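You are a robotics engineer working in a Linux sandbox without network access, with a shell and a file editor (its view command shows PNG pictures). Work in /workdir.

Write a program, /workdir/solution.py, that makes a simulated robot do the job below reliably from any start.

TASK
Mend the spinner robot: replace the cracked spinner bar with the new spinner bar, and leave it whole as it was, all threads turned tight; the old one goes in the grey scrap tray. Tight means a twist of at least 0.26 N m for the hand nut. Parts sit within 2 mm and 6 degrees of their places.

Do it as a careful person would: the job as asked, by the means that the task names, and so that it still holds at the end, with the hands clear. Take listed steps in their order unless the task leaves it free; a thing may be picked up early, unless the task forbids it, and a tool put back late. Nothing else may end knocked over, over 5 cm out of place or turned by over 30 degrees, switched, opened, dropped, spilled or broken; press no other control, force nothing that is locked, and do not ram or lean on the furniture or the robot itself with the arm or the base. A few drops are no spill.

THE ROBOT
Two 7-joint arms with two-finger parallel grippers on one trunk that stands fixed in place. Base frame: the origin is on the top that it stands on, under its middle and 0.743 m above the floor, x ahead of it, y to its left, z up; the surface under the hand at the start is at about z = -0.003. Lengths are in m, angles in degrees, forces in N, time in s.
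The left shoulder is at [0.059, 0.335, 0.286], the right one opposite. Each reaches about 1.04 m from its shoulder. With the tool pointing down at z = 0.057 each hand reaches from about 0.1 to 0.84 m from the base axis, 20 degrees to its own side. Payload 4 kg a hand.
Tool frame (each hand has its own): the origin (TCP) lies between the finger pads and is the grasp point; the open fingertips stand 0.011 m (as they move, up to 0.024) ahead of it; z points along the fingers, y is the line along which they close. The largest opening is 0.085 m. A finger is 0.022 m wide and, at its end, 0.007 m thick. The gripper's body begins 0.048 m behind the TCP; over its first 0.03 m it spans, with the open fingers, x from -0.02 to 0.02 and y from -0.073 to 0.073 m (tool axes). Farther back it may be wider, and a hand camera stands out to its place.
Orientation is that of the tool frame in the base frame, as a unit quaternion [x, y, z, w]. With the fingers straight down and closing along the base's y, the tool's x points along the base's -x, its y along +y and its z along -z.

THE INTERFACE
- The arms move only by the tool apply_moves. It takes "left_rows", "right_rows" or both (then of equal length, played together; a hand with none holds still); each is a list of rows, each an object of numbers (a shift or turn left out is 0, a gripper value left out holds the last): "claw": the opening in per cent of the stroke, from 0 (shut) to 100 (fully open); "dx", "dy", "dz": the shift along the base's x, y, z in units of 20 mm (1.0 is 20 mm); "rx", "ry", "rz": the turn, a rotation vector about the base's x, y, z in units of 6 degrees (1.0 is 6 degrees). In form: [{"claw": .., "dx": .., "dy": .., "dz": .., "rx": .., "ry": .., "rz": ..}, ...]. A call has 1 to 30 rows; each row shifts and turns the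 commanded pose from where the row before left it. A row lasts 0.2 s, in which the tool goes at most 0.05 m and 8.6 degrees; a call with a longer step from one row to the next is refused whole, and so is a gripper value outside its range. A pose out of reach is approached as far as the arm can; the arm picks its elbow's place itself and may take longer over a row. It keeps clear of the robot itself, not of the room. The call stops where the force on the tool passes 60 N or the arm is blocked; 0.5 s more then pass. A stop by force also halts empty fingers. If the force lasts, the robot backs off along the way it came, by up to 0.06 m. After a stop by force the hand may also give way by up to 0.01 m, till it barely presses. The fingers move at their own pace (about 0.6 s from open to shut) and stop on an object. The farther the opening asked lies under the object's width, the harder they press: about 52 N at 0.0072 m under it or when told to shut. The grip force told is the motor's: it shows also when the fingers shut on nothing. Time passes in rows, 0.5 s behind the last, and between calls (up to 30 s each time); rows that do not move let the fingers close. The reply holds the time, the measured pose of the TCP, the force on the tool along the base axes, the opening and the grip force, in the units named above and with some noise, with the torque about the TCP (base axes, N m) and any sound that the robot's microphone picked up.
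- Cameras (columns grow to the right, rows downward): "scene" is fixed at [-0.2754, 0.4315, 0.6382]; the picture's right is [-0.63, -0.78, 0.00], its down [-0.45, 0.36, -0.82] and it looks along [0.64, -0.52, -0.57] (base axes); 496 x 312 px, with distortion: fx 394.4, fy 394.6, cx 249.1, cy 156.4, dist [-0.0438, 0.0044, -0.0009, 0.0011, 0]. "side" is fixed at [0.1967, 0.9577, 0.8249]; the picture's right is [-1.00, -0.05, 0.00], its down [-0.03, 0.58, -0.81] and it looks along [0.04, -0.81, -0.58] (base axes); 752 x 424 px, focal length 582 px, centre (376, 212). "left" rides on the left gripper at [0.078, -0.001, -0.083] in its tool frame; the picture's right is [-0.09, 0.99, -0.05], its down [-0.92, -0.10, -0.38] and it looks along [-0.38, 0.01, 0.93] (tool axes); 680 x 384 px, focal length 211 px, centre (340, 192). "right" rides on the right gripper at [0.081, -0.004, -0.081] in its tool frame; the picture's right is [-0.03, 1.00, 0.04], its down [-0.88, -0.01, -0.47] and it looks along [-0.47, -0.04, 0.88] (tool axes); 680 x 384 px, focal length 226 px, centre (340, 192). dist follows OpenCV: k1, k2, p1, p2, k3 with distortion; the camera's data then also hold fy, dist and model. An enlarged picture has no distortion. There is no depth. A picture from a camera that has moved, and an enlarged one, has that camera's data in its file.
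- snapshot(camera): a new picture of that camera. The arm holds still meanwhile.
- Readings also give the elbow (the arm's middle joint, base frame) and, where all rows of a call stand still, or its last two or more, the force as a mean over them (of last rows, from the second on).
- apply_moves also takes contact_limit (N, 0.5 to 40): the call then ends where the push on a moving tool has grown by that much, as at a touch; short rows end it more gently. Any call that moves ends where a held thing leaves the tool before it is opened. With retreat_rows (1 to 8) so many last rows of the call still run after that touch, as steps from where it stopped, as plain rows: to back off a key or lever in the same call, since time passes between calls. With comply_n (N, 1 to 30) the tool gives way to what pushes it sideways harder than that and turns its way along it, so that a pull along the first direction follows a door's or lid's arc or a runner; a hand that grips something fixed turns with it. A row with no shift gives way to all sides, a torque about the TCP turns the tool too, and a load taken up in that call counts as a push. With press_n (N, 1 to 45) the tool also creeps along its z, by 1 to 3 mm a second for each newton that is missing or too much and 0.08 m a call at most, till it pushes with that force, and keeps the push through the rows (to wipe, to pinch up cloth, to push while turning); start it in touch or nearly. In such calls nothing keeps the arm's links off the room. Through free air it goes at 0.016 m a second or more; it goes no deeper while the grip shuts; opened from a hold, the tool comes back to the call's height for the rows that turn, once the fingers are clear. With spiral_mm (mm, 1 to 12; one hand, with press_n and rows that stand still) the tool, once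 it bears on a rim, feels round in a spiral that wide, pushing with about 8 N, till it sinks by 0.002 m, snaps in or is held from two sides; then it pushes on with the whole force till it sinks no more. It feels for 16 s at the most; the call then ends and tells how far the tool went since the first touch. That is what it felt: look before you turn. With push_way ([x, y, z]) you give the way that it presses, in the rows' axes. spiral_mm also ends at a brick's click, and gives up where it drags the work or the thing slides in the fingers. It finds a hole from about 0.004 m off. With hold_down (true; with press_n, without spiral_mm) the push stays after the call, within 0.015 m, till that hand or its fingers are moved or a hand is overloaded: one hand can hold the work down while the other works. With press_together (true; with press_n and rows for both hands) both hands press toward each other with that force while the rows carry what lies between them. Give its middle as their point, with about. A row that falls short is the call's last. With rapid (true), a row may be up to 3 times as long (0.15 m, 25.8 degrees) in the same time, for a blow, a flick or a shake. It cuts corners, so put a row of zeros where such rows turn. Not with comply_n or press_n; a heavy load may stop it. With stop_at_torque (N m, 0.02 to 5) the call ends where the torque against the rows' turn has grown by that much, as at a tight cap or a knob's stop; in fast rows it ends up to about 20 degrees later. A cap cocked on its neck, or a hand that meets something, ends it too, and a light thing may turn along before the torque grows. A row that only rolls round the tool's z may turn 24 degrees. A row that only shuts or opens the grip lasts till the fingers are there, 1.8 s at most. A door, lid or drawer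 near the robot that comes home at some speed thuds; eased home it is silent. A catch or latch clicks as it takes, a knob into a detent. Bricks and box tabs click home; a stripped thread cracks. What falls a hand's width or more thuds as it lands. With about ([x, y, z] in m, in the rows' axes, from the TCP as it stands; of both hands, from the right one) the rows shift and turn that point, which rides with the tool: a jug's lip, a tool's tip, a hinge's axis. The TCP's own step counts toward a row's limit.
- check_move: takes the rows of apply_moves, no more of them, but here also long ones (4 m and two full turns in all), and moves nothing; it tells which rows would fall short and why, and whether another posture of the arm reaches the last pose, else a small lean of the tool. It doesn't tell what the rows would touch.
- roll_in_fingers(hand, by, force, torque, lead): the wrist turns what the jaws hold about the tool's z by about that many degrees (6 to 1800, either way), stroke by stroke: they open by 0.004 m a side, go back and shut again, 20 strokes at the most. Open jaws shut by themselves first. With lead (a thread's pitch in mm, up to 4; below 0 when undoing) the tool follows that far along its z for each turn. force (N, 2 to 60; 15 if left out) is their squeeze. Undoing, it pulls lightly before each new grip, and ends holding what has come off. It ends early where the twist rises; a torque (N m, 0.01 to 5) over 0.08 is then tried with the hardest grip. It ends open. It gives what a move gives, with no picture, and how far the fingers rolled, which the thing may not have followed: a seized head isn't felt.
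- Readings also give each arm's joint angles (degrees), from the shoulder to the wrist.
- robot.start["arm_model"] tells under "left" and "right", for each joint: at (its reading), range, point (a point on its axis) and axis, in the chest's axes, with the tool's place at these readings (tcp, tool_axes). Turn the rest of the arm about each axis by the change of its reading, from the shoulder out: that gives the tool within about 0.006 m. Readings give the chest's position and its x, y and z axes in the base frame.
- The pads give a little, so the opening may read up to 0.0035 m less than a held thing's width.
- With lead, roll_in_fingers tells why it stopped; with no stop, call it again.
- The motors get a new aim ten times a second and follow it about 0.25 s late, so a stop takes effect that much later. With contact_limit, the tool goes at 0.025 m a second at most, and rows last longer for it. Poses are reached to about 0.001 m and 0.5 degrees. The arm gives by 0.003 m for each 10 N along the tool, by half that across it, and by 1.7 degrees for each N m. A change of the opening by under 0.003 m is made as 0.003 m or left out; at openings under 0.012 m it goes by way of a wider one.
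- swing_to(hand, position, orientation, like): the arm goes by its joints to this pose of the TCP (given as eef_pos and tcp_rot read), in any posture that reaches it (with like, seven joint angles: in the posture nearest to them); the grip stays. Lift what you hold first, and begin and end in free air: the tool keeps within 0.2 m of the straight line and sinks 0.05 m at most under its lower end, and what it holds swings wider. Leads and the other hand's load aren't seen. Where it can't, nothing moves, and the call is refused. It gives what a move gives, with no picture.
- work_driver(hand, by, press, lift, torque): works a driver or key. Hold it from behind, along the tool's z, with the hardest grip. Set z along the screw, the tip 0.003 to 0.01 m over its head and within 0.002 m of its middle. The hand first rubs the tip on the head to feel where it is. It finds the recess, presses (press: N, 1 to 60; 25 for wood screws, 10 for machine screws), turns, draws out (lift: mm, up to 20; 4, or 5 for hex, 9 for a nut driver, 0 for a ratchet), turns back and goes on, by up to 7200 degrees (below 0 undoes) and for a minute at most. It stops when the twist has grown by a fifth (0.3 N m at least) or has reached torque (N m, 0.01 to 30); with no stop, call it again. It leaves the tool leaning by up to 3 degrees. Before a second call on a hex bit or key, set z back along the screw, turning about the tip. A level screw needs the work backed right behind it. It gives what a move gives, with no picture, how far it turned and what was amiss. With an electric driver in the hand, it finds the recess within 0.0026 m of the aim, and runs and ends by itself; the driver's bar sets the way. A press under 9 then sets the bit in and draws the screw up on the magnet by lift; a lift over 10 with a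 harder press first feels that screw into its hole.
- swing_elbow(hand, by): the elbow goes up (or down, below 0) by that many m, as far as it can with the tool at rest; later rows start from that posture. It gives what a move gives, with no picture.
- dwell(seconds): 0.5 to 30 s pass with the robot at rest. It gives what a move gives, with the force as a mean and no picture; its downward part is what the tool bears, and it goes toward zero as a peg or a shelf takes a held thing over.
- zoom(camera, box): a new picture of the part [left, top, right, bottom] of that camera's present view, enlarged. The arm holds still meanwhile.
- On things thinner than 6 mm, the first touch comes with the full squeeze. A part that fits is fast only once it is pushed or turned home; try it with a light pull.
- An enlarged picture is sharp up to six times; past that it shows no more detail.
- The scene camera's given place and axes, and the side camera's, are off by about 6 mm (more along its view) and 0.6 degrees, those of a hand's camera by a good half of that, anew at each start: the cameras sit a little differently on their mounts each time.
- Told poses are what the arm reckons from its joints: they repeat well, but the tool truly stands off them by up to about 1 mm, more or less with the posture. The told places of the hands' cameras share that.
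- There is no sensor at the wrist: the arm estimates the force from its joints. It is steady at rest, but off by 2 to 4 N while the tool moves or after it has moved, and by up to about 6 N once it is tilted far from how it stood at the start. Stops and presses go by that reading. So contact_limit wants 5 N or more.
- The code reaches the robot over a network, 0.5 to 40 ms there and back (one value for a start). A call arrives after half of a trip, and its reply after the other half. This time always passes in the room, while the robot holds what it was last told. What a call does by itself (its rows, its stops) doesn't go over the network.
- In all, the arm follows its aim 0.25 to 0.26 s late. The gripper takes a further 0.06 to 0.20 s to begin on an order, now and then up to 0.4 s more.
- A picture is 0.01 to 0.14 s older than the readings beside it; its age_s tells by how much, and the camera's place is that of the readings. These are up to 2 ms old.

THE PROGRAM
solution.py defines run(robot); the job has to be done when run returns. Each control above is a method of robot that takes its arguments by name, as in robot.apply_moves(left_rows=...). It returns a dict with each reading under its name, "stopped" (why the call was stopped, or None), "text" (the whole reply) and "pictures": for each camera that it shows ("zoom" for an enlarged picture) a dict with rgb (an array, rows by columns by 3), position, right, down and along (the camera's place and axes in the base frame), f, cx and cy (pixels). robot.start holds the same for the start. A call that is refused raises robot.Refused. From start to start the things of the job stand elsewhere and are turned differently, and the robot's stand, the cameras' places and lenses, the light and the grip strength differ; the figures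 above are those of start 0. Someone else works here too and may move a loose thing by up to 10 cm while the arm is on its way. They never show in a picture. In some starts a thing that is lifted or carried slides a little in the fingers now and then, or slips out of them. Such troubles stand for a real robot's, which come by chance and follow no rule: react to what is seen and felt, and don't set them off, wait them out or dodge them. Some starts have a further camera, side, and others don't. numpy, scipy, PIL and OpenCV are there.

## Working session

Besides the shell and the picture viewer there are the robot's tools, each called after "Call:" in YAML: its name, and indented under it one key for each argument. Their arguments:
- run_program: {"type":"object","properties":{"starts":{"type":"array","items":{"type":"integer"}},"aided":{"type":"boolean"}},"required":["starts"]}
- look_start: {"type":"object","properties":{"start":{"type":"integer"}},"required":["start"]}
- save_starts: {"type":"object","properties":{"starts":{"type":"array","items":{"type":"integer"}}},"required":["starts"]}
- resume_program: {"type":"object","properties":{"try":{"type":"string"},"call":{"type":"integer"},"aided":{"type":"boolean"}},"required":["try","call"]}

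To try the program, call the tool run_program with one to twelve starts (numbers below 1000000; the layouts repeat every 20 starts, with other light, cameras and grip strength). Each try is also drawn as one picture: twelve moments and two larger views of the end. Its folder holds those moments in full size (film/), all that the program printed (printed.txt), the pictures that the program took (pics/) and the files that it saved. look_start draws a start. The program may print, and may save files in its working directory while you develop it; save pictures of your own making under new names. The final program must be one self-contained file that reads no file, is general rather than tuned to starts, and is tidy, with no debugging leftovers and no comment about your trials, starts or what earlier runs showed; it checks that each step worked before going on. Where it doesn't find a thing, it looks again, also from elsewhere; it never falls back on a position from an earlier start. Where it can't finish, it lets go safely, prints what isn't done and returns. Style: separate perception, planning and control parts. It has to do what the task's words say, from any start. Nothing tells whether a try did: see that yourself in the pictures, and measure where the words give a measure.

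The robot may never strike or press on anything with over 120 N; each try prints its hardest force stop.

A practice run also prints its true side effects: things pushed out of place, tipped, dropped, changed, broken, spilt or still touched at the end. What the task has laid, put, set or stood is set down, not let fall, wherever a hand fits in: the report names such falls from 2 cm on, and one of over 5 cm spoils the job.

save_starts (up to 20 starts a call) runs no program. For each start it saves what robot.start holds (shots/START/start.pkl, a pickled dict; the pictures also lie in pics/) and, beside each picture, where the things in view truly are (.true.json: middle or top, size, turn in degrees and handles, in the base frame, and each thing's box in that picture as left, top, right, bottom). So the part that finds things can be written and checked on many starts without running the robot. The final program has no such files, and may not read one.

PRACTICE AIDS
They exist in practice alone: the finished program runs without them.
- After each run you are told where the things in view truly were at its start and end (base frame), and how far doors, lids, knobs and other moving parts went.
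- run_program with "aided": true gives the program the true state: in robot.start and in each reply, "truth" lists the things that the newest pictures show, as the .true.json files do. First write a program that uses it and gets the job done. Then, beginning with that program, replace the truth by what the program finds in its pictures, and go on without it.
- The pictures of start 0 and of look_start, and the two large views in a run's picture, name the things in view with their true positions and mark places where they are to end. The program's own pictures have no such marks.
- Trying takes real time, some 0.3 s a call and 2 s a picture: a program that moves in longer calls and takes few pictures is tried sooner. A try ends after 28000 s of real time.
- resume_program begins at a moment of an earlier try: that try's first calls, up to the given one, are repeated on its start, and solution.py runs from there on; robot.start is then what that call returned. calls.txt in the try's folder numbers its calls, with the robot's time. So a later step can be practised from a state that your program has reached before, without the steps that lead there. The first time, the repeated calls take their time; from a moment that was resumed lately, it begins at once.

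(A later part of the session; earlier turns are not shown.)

```bash
cd /workdir && sed -n 1,30p solution.py && cat src/20_models.py
```

```text
"""Replace the cracked bar of a spinner robot.

The shaft carries, from the top down, a push-fit cap, a hand nut, a collar and the bar.
They come off in that order, the old bar goes into the scrap tray, and the new bar and
the three small parts go on in the reverse order.

Lengths are in metres, angles in degrees and forces in newtons, in the base frame.
"""
from contextlib import suppress
from dataclasses import dataclass, replace
from functools import cached_property
from itertools import combinations, permutations, product

import cv2
import numpy as np
from scipy import ndimage
from scipy.optimize import least_squares
from scipy.spatial.transform import Rotation

MM = 0.001
UP = np.array([0.0, 0.0, 1.0])


class Failure(Exception):
    """A step cannot be completed."""


# ======================================================================================
# Geometry
# ======================================================================================

# ======================================================================================
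# Models: the nominal build of the spinner robot, scaled to the size that is measured
# ======================================================================================

# The chassis frame lies on the deck under the shaft: x along the bar, y toward the wheels.
DECK_SCREWS = MM * np.array([(side * x, y, 0) for x, y in ((46.2, 33.75), (46.2, -28.95), (28.9, -57.85))
                             for side in (1, -1)])
DECK_HEIGHT = 40.2 * MM
SHAFT_TOP = 58.5 * MM
THREAD_PITCH = 1.25 * MM
TRAY_HEIGHT = 26.5 * MM
TRAY_FLOOR = 4.0 * MM


@dataclass(frozen=True)
class Colour:
    """A range of hue, saturation and brightness (1 is the picture's bright level)."""
    hue: float = 0.0
    spread: float = 180.0
    saturation: tuple = (0.0, 1.0)
    brightness: tuple = (0.0, np.inf)

    def mask(self, rgb):
        hue, saturation, brightness = cv2.split(cv2.cvtColor(rgb, cv2.COLOR_RGB2HSV))
        return ((abs(wrap(hue - self.hue)) <= self.spread)
                & (saturation >= self.saturation[0]) & (saturation <= self.saturation[1])
                & (brightness > self.brightness[0]) & (brightness <= self.brightness[1]))


TEAL = Colour(176, 36, (0.2, 1.0))
PURPLE = Colour(278, 36, (0.23, 1.0))
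RED = Colour(0, 21, (0.45, 1.0))
YELLOW = Colour(46, 20, (0.42, 1.0))
GREY = Colour(saturation=(0.0, 0.28), brightness=(0.3, np.inf))
BLACK = Colour(brightness=(0.0, 0.5))


def circle(radius, z, count=48):
    return along(np.arange(count) * 360 / count) * np.reshape(radius, (-1, 1)) + UP * z


def star(z, count=96):
    return circle(16.8 + 1.23 * np.cos(6 * np.arange(count) * 2 * np.pi / count), z, count)


def rectangle(x_from, x_to, half_width, z, spacing=2.5):
    corners = np.array([(x_from, -half_width, z), (x_to, -half_width, z),
                        (x_to, half_width, z), (x_from, half_width, z)])
    return np.concatenate([np.linspace(a, b, round(length(b - a) / spacing), endpoint=False)
                           for a, b in zip(corners, np.roll(corners, -1, axis=0))])


def edges_of(outline, outer_slope, inner_slope):
    """Edge samples round an outline given in mm: point, tangent and the two faces' normals.

    A slope is the elevation of a face's normal: 0 for a side, 90 for a top, -90 for an underside.
    """
    steps = np.roll(outline, -1, axis=0) - outline
    tangents = steps / length(steps)[:, None]
    outward = np.cross(tangents, UP)
    normals = [outward * np.cos(slope) + UP * np.sin(slope)
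               for slope in np.radians([outer_slope, inner_slope])]
    return np.stack([(outline + steps / 2) * MM, tangents, *normals], axis=1)


def foot(outline):
    return edges_of(outline, 0, -90)


def rim(outline):
    return edges_of(outline, 0, 90)


def brow(outline):
    """A rounded rim, which is sharp only where it is seen from across the top."""
    return edges_of(outline, 180, 180)


def marking(outline):
    return edges_of(outline, 90, 90)


@dataclass(eq=False)
class Part:
    """A thing to be found by its edges. Its frame lies in the middle of its underside."""
    name: str
    edges: np.ndarray
    colour: Colour
    coloured: np.ndarray        # points on its top that show the colour
    symmetry: float             # the least turn that leaves it the same; 0 if it is round
    height: float
    width: float = 0.0          # between the fingers, along its y
    seat: float = 0.0           # its height over the deck when it is fitted
    proud: float = 0.0          # about how much higher it stays when it is only laid on the shaft
    wear: float = 0.0           # the share of its edges that are too chipped or dull to be seen
    pose: Pose = None           # where it was last known to be

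    @property
    def radius(self):
        return float(length(self.edges[:, 0, :2]).max())


def spinner_parts(scale):
    """The cap, the nut, the collar, the cracked bar and the new bar."""
    def part(name, edges, colour, coloured, symmetry, *measures, wear=0.0):
        edges = np.concatenate(edges)
        edges[:, 0] *= scale
        return Part(name, edges, colour, coloured * MM * scale, symmetry,
                    *(measure * MM * scale for measure in measures), wear=wear)

    cap = [foot(circle(8.7, 0)), edges_of(circle(8.7, 13.5), 0, 45), edges_of(circle(4.85, 17.4), 45, 90)]
    nut = [foot(star(4.2)), rim(star(14.25)), marking(circle(5.8, 14.3)), marking(circle(4.13, 14.3))]
    collar = [foot(circle(14.5, 0)), rim(circle(14.5, 11.6)), marking(circle(4.35, 11.6))]
    blade = np.concatenate([foot(rectangle(-55, 55, 15.4, 0)), rim(rectangle(-55, 55, 15.4, 11.6))])
    bar = [blade[abs(blade[:, 0, 0]) < 52 * MM], marking(circle(4.4, 11.6, 24))]
    for side in (1, -1):
        tooth = foot(rectangle(*sorted((side * 53.5, side * 71.2)), 15.3, 0))
        tooth[abs(tooth[:, 0, 0]) < 54 * MM, 0, 2] = 11.6 * MM      # its inner side stands on the blade
        bar += [tooth, brow(rectangle(*sorted((side * 54.9, side * 71.8)), 15.3, 14.2)),
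                marking(circle(2.8, 11.6, 16) + (side * 11.6, 0, 0))]
    paint = rectangle(-48, 48, 7, 11.6, 7.0)
    return (part("cap", cap, RED, circle(4, 17.4, 12), 0, 17.4, 17.4, 50.2, 1.2),
            part("nut", nut, BLACK, circle(11, 14.5, 12), 60, 14.5, 32.0, 33.6, 7.0),
            part("collar", collar, GREY, circle(10, 11.6, 12), 0, 11.6, 28.0, 22.0),
            part("cracked bar", bar, PURPLE, paint, 180, 11.6, 31.0, 10.4, wear=0.15),
            part("new bar", bar, YELLOW, paint, 180, 11.6, 31.0, 10.4))


def toppled(cap, droop):
    """The cap as it lies with its top toward x: on its side (a droop of 0) or on its chamfer (45)."""
    foot_x, shoulder_x = -0.3 * cap.height, 0.48 * cap.height
    rings = cap.edges @ rotation((0, 90, 0)).T
    rings[:, 0, 0] += foot_x
    outline = marking(rectangle(foot_x / MM, shoulder_x / MM, cap.width / 2 / MM, 0, 0.5))
    flanks = outline[abs(outline[:, 1, 0]) > 0.5]
    edges = np.concatenate([rings, flanks]) @ rotation((0, droop, 0)).T
    edges[:, 0, 2] -= edges[:, 0, 2].min()
    return replace(cap, edges=edges, symmetry=360)


def scrap_tray(pose, long, wide):
    half_length, half_width, top = long / 2 / MM, wide / 2 / MM, TRAY_HEIGHT / MM
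    return Part("scrap tray", rim(rectangle(-half_length, half_length, half_width, top)),
                Colour(saturation=(0.0, 0.3)), rectangle(-half_length + 9, half_length - 9, half_width - 9, top, 15),
                180, TRAY_HEIGHT, pose=pose)
```

View /workdir/runs/042_start1621/film.png

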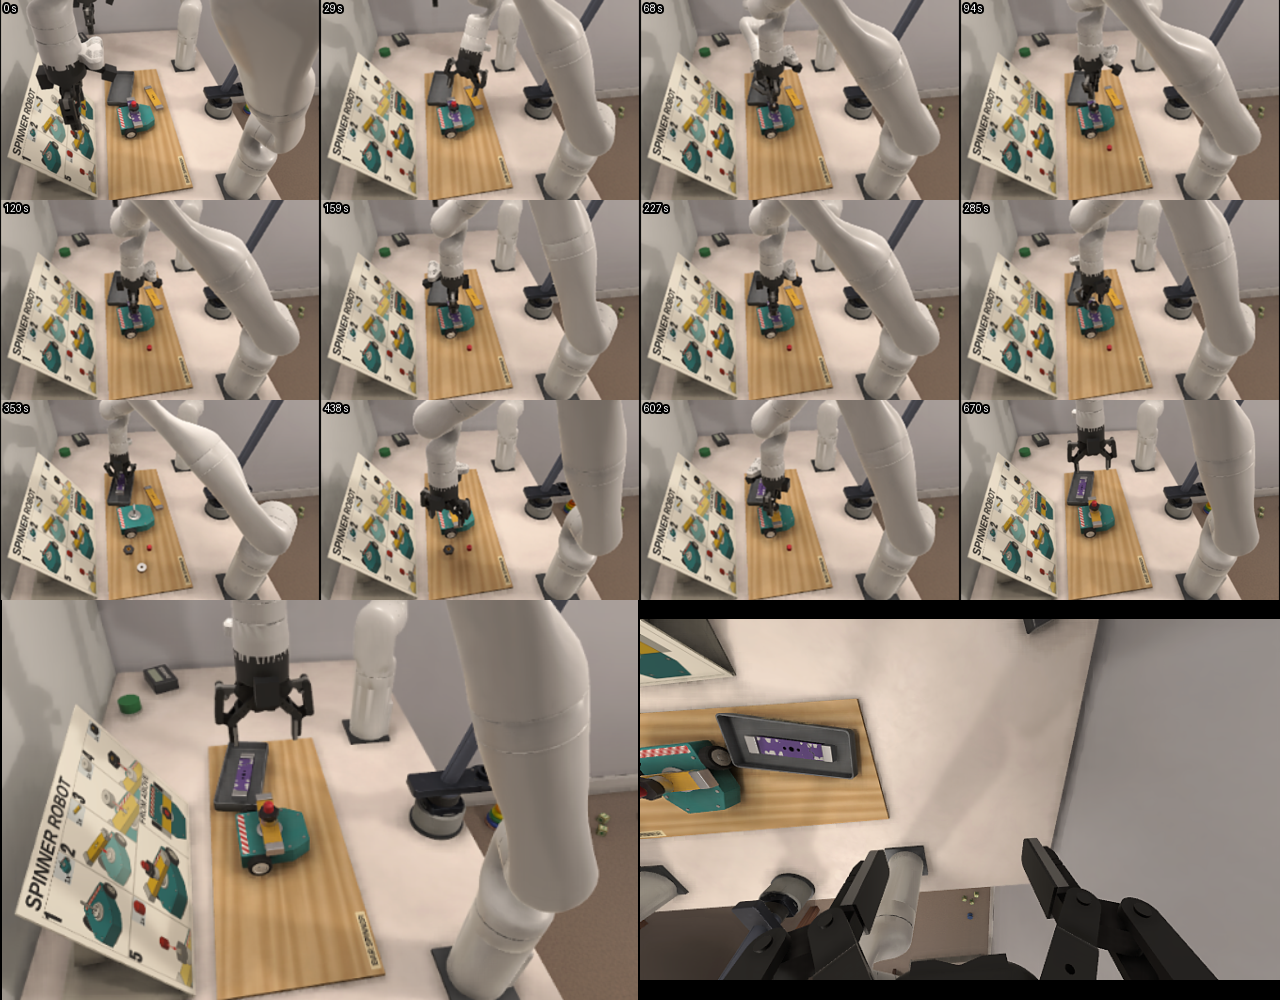

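View /workdir/runs/042_start1726/film.png

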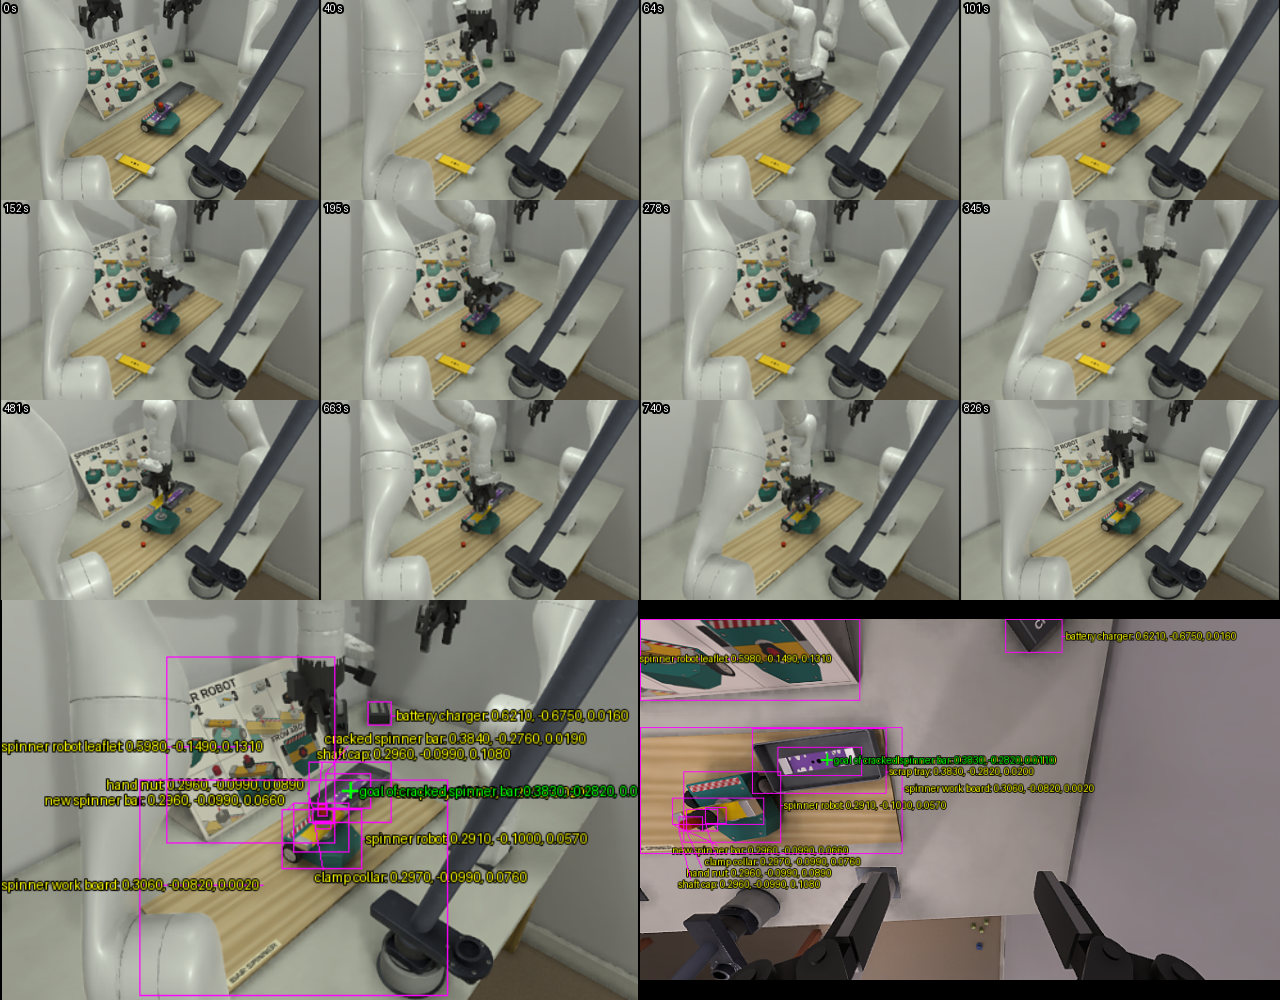

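```bash
cd /workdir; ls runs/042_start1621 runs/042_start1621/film; ls runs/042_start1621/pics | grep png | tail -50 | tr '\n' ' '; echo; tail -75 runs/042_start1621/calls.txt | cut -c1-200
```

```text
runs/042_start1621:
calls.txt
film
film.png
pics
printed.txt
solution.py

runs/042_start1621/film:
00_0s.png
01_29s.png
02_68s.png
03_94s.png
04_120s.png
05_159s.png
06_227s.png
07_285s.png
08_353s.png
09_438s.png
10_602s.png
11_670s.png
449_zoom.png 451_zoom.png 455_zoom.png 457_zoom.png 459_zoom.png 461_zoom.png 463_zoom.png 465_zoom.png 467_zoom.png 469_zoom.png 471_zoom.png 473_zoom.png 475_zoom.png 477_zoom.png 479_zoom.png 481_zoom.png 483_zoom.png 485_zoom.png 487_zoom.png 489_zoom.png 491_zoom.png 494_zoom.png 497_zoom.png 499_zoom.png 501_zoom.png 503_zoom.png 505_zoom.png 507_zoom.png 509_zoom.png 511_zoom.png 513_zoom.png 515_zoom.png 517_zoom.png 519_zoom.png 521_zoom.png 523_zoom.png 525_zoom.png 527_zoom.png 531_zoom.png 533_zoom.png 536_zoom.png 539_zoom.png 542_zoom.png 543_zoom.png 553_zoom.png 554_zoom.png 562_zoom.png 576_zoom.png 578_zoom.png 581_zoom.png 
462 610.0 s apply_moves
463 610.0 s zoom
464 610.7 s apply_moves
465 610.8 s zoom
466 611.5 s apply_moves
467 611.5 s zoom
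468 612.3 s apply_moves
469 612.3 s zoom
470 613.0 s apply_moves
471 613.1 s zoom
472 613.8 s apply_moves
473 613.8 s zoom
474 614.6 s apply_moves
475 614.6 s zoom
476 615.4 s apply_moves
477 615.4 s zoom
478 616.1 s apply_moves
479 616.1 s zoom
480 616.9 s apply_moves
481 616.9 s zoom
482 618.9 s apply_moves
483 620.1 s apply_moves
484 621.1 s apply_moves
485 621.1 s zoom
486 622.6 s apply_moves
487 622.6 s zoom
488 623.9 s apply_moves
489 624.8 s apply_moves
490 624.8 s zoom
491 625.9 s apply_moves
492 628.2 s apply_moves
493 628.2 s zoom
494 629.4 s apply_moves
495 630.7 s apply_moves
496 630.7 s zoom
497 630.7 s zoom
498 633.1 s apply_moves
499 634.6 s apply_moves
500 635.5 s apply_moves
501 637.4 s apply_moves
502 638.7 s apply_moves
503 640.2 s apply_moves
504 641.7 s apply_moves
505 642.6 s apply_moves
506 642.6 s zoom
507 642.6 s zoom
508 644.0 s apply_moves
509 645.1 s apply_moves
510 646.9 s apply_moves
511 648.1 s apply_moves
512 649.0 s apply_moves
513 650.3 s apply_moves
514 651.2 s apply_moves
515 651.2 s zoom
516 652.4 s apply_moves
517 653.3 s apply_moves
518 655.5 s apply_moves
519 656.8 s apply_moves
520 657.5 s apply_moves
521 658.2 s apply_moves
522 659.0 s apply_moves
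523 659.6 s apply_moves
524 660.4 s apply_moves
525 661.1 s apply_moves
526 662.4 s apply_moves
527 663.3 s apply_moves
528 664.2 s apply_moves
529 664.2 s zoom
530 665.4 s apply_moves
531 665.4 s zoom
532 666.5 s apply_moves
533 667.4 s apply_moves
534 667.5 s zoom
535 669.0 s apply_moves
536 669.9 s apply_moves
```

```bash
cd /workdir && python3 - <<'E'
from PIL import Image, ImageDraw
import glob, json
d='runs/042_start1621/pics/'
fs=sorted(glob.glob(d+'*_zoom.png'))
print(len(fs))
calls=[l.split() for l in open('runs/042_start1621/calls.txt') if l.split()[-1]=='zoom']
print(len(calls))
ts=[float(c[1]) for c in calls]
import numpy as np
pick=[2,4]+[int(np.argmin(abs(np.array(ts)-t))) for t in (432,436,446)]+[len(fs)-3,len(fs)-2,len(fs)-1]
W,H=480,272
im=Image.new('RGB',(W*3,H*3))
for k,i in enumerate(pick):
    p=Image.open(fs[i]).convert('RGB'); p.thumbnail((W,H))
    ImageDraw.Draw(p).text((4,4),f"{ts[i]:.0f}s",fill=(255,255,0))
    im.paste(p,(k%3*W,k//3*H))
a=Image.open('runs/042_start1621/film/00_0s.png').convert('RGB'); b=Image.open('runs/042_start1621/film/11_670s.png').convert('RGB')
w,h=a.size
box=(int(w*.34),int(h*.46),int(w*.51),int(h*.74))
for k,p in enumerate((a,b)):
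    im.paste(p.crop(box).resize((W//2,H),Image.LANCZOS),(2*W+k*W//2,2*H))
im.save('dev/check_1621.png')
E
```

```text
155
155
```

View /workdir/dev/check_1621.png

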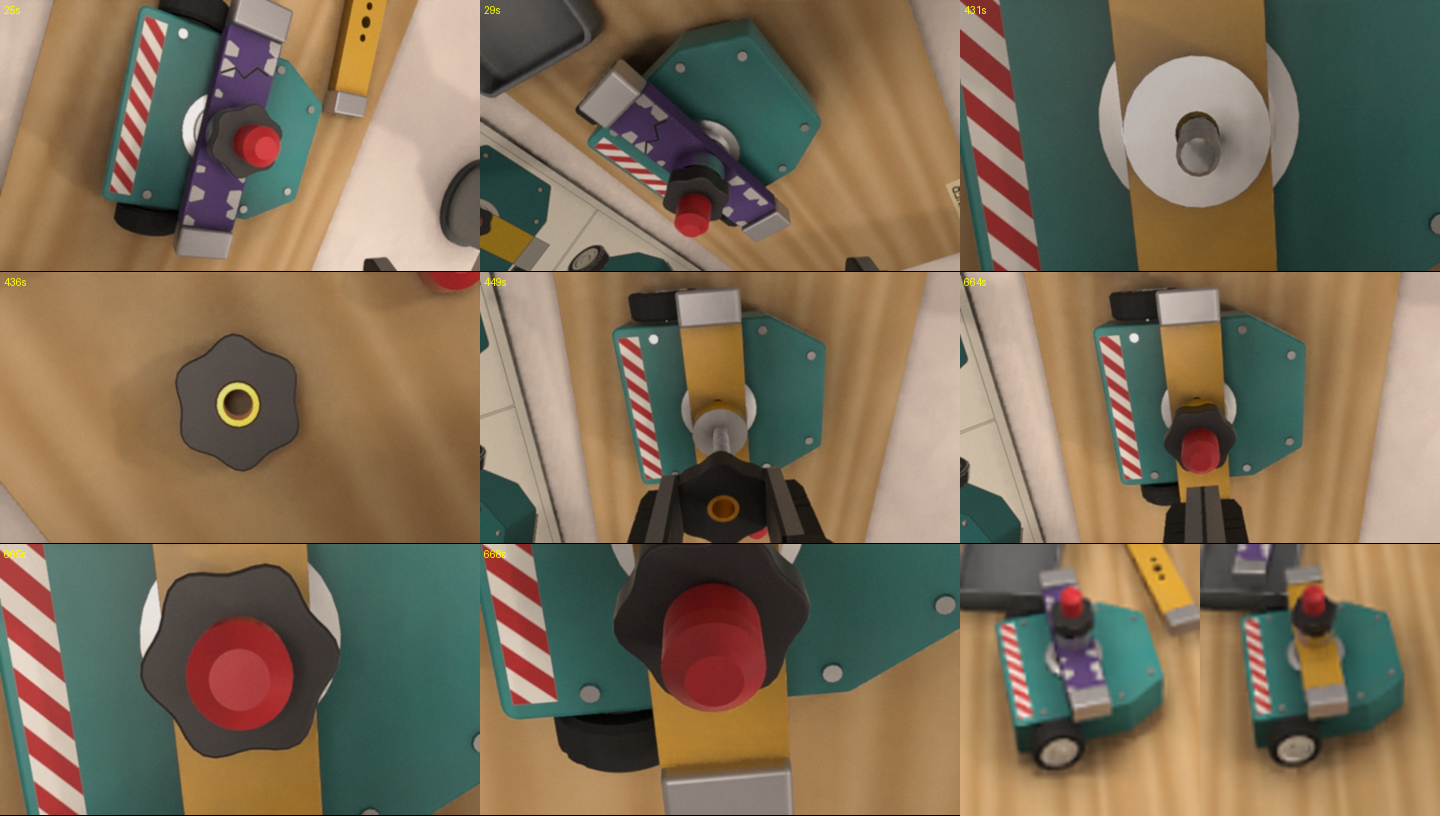

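```bash
cd /workdir && cmp solution.py runs/042_start1789/solution.py && cmp solution.py runs/041_start1410/solution.py && echo same && python3 -m py_compile solution.py && grep -nE "print\(|truth|pickle|open\(|imwrite|TODO|debug" solution.py; cat runs/04[12]_start*/printed.txt | cut -c1-75 | sort | uniq -c
```

```text
same
1464:                print(f"Trying to {step.__doc__}: {trouble}.")
1488:    print("Not done: " + "; ".join(step.__doc__ for step in steps) + "." if steps else "The spinner robot is mended.")
     21 The spinner robot is mended.
      1 Trying to fit the new bar: the left arm was stopped: stopped in row 4 (left
      2 Trying to fit the new bar: the right arm was stopped: stopped in row 4 (rig
      1 Trying to fit the new bar: the right arm was stopped: stopped in row 5 (rig
      1 Trying to push the cap home: the cap is no longer where it was.
      1 Trying to put the cracked bar in the scrap tray: the left arm was stopped: 
      1 Trying to put the hand nut back: the left arm was stopped: stopped in row 4
      1 Trying to undo the hand nut: the nut does not come loose.
```

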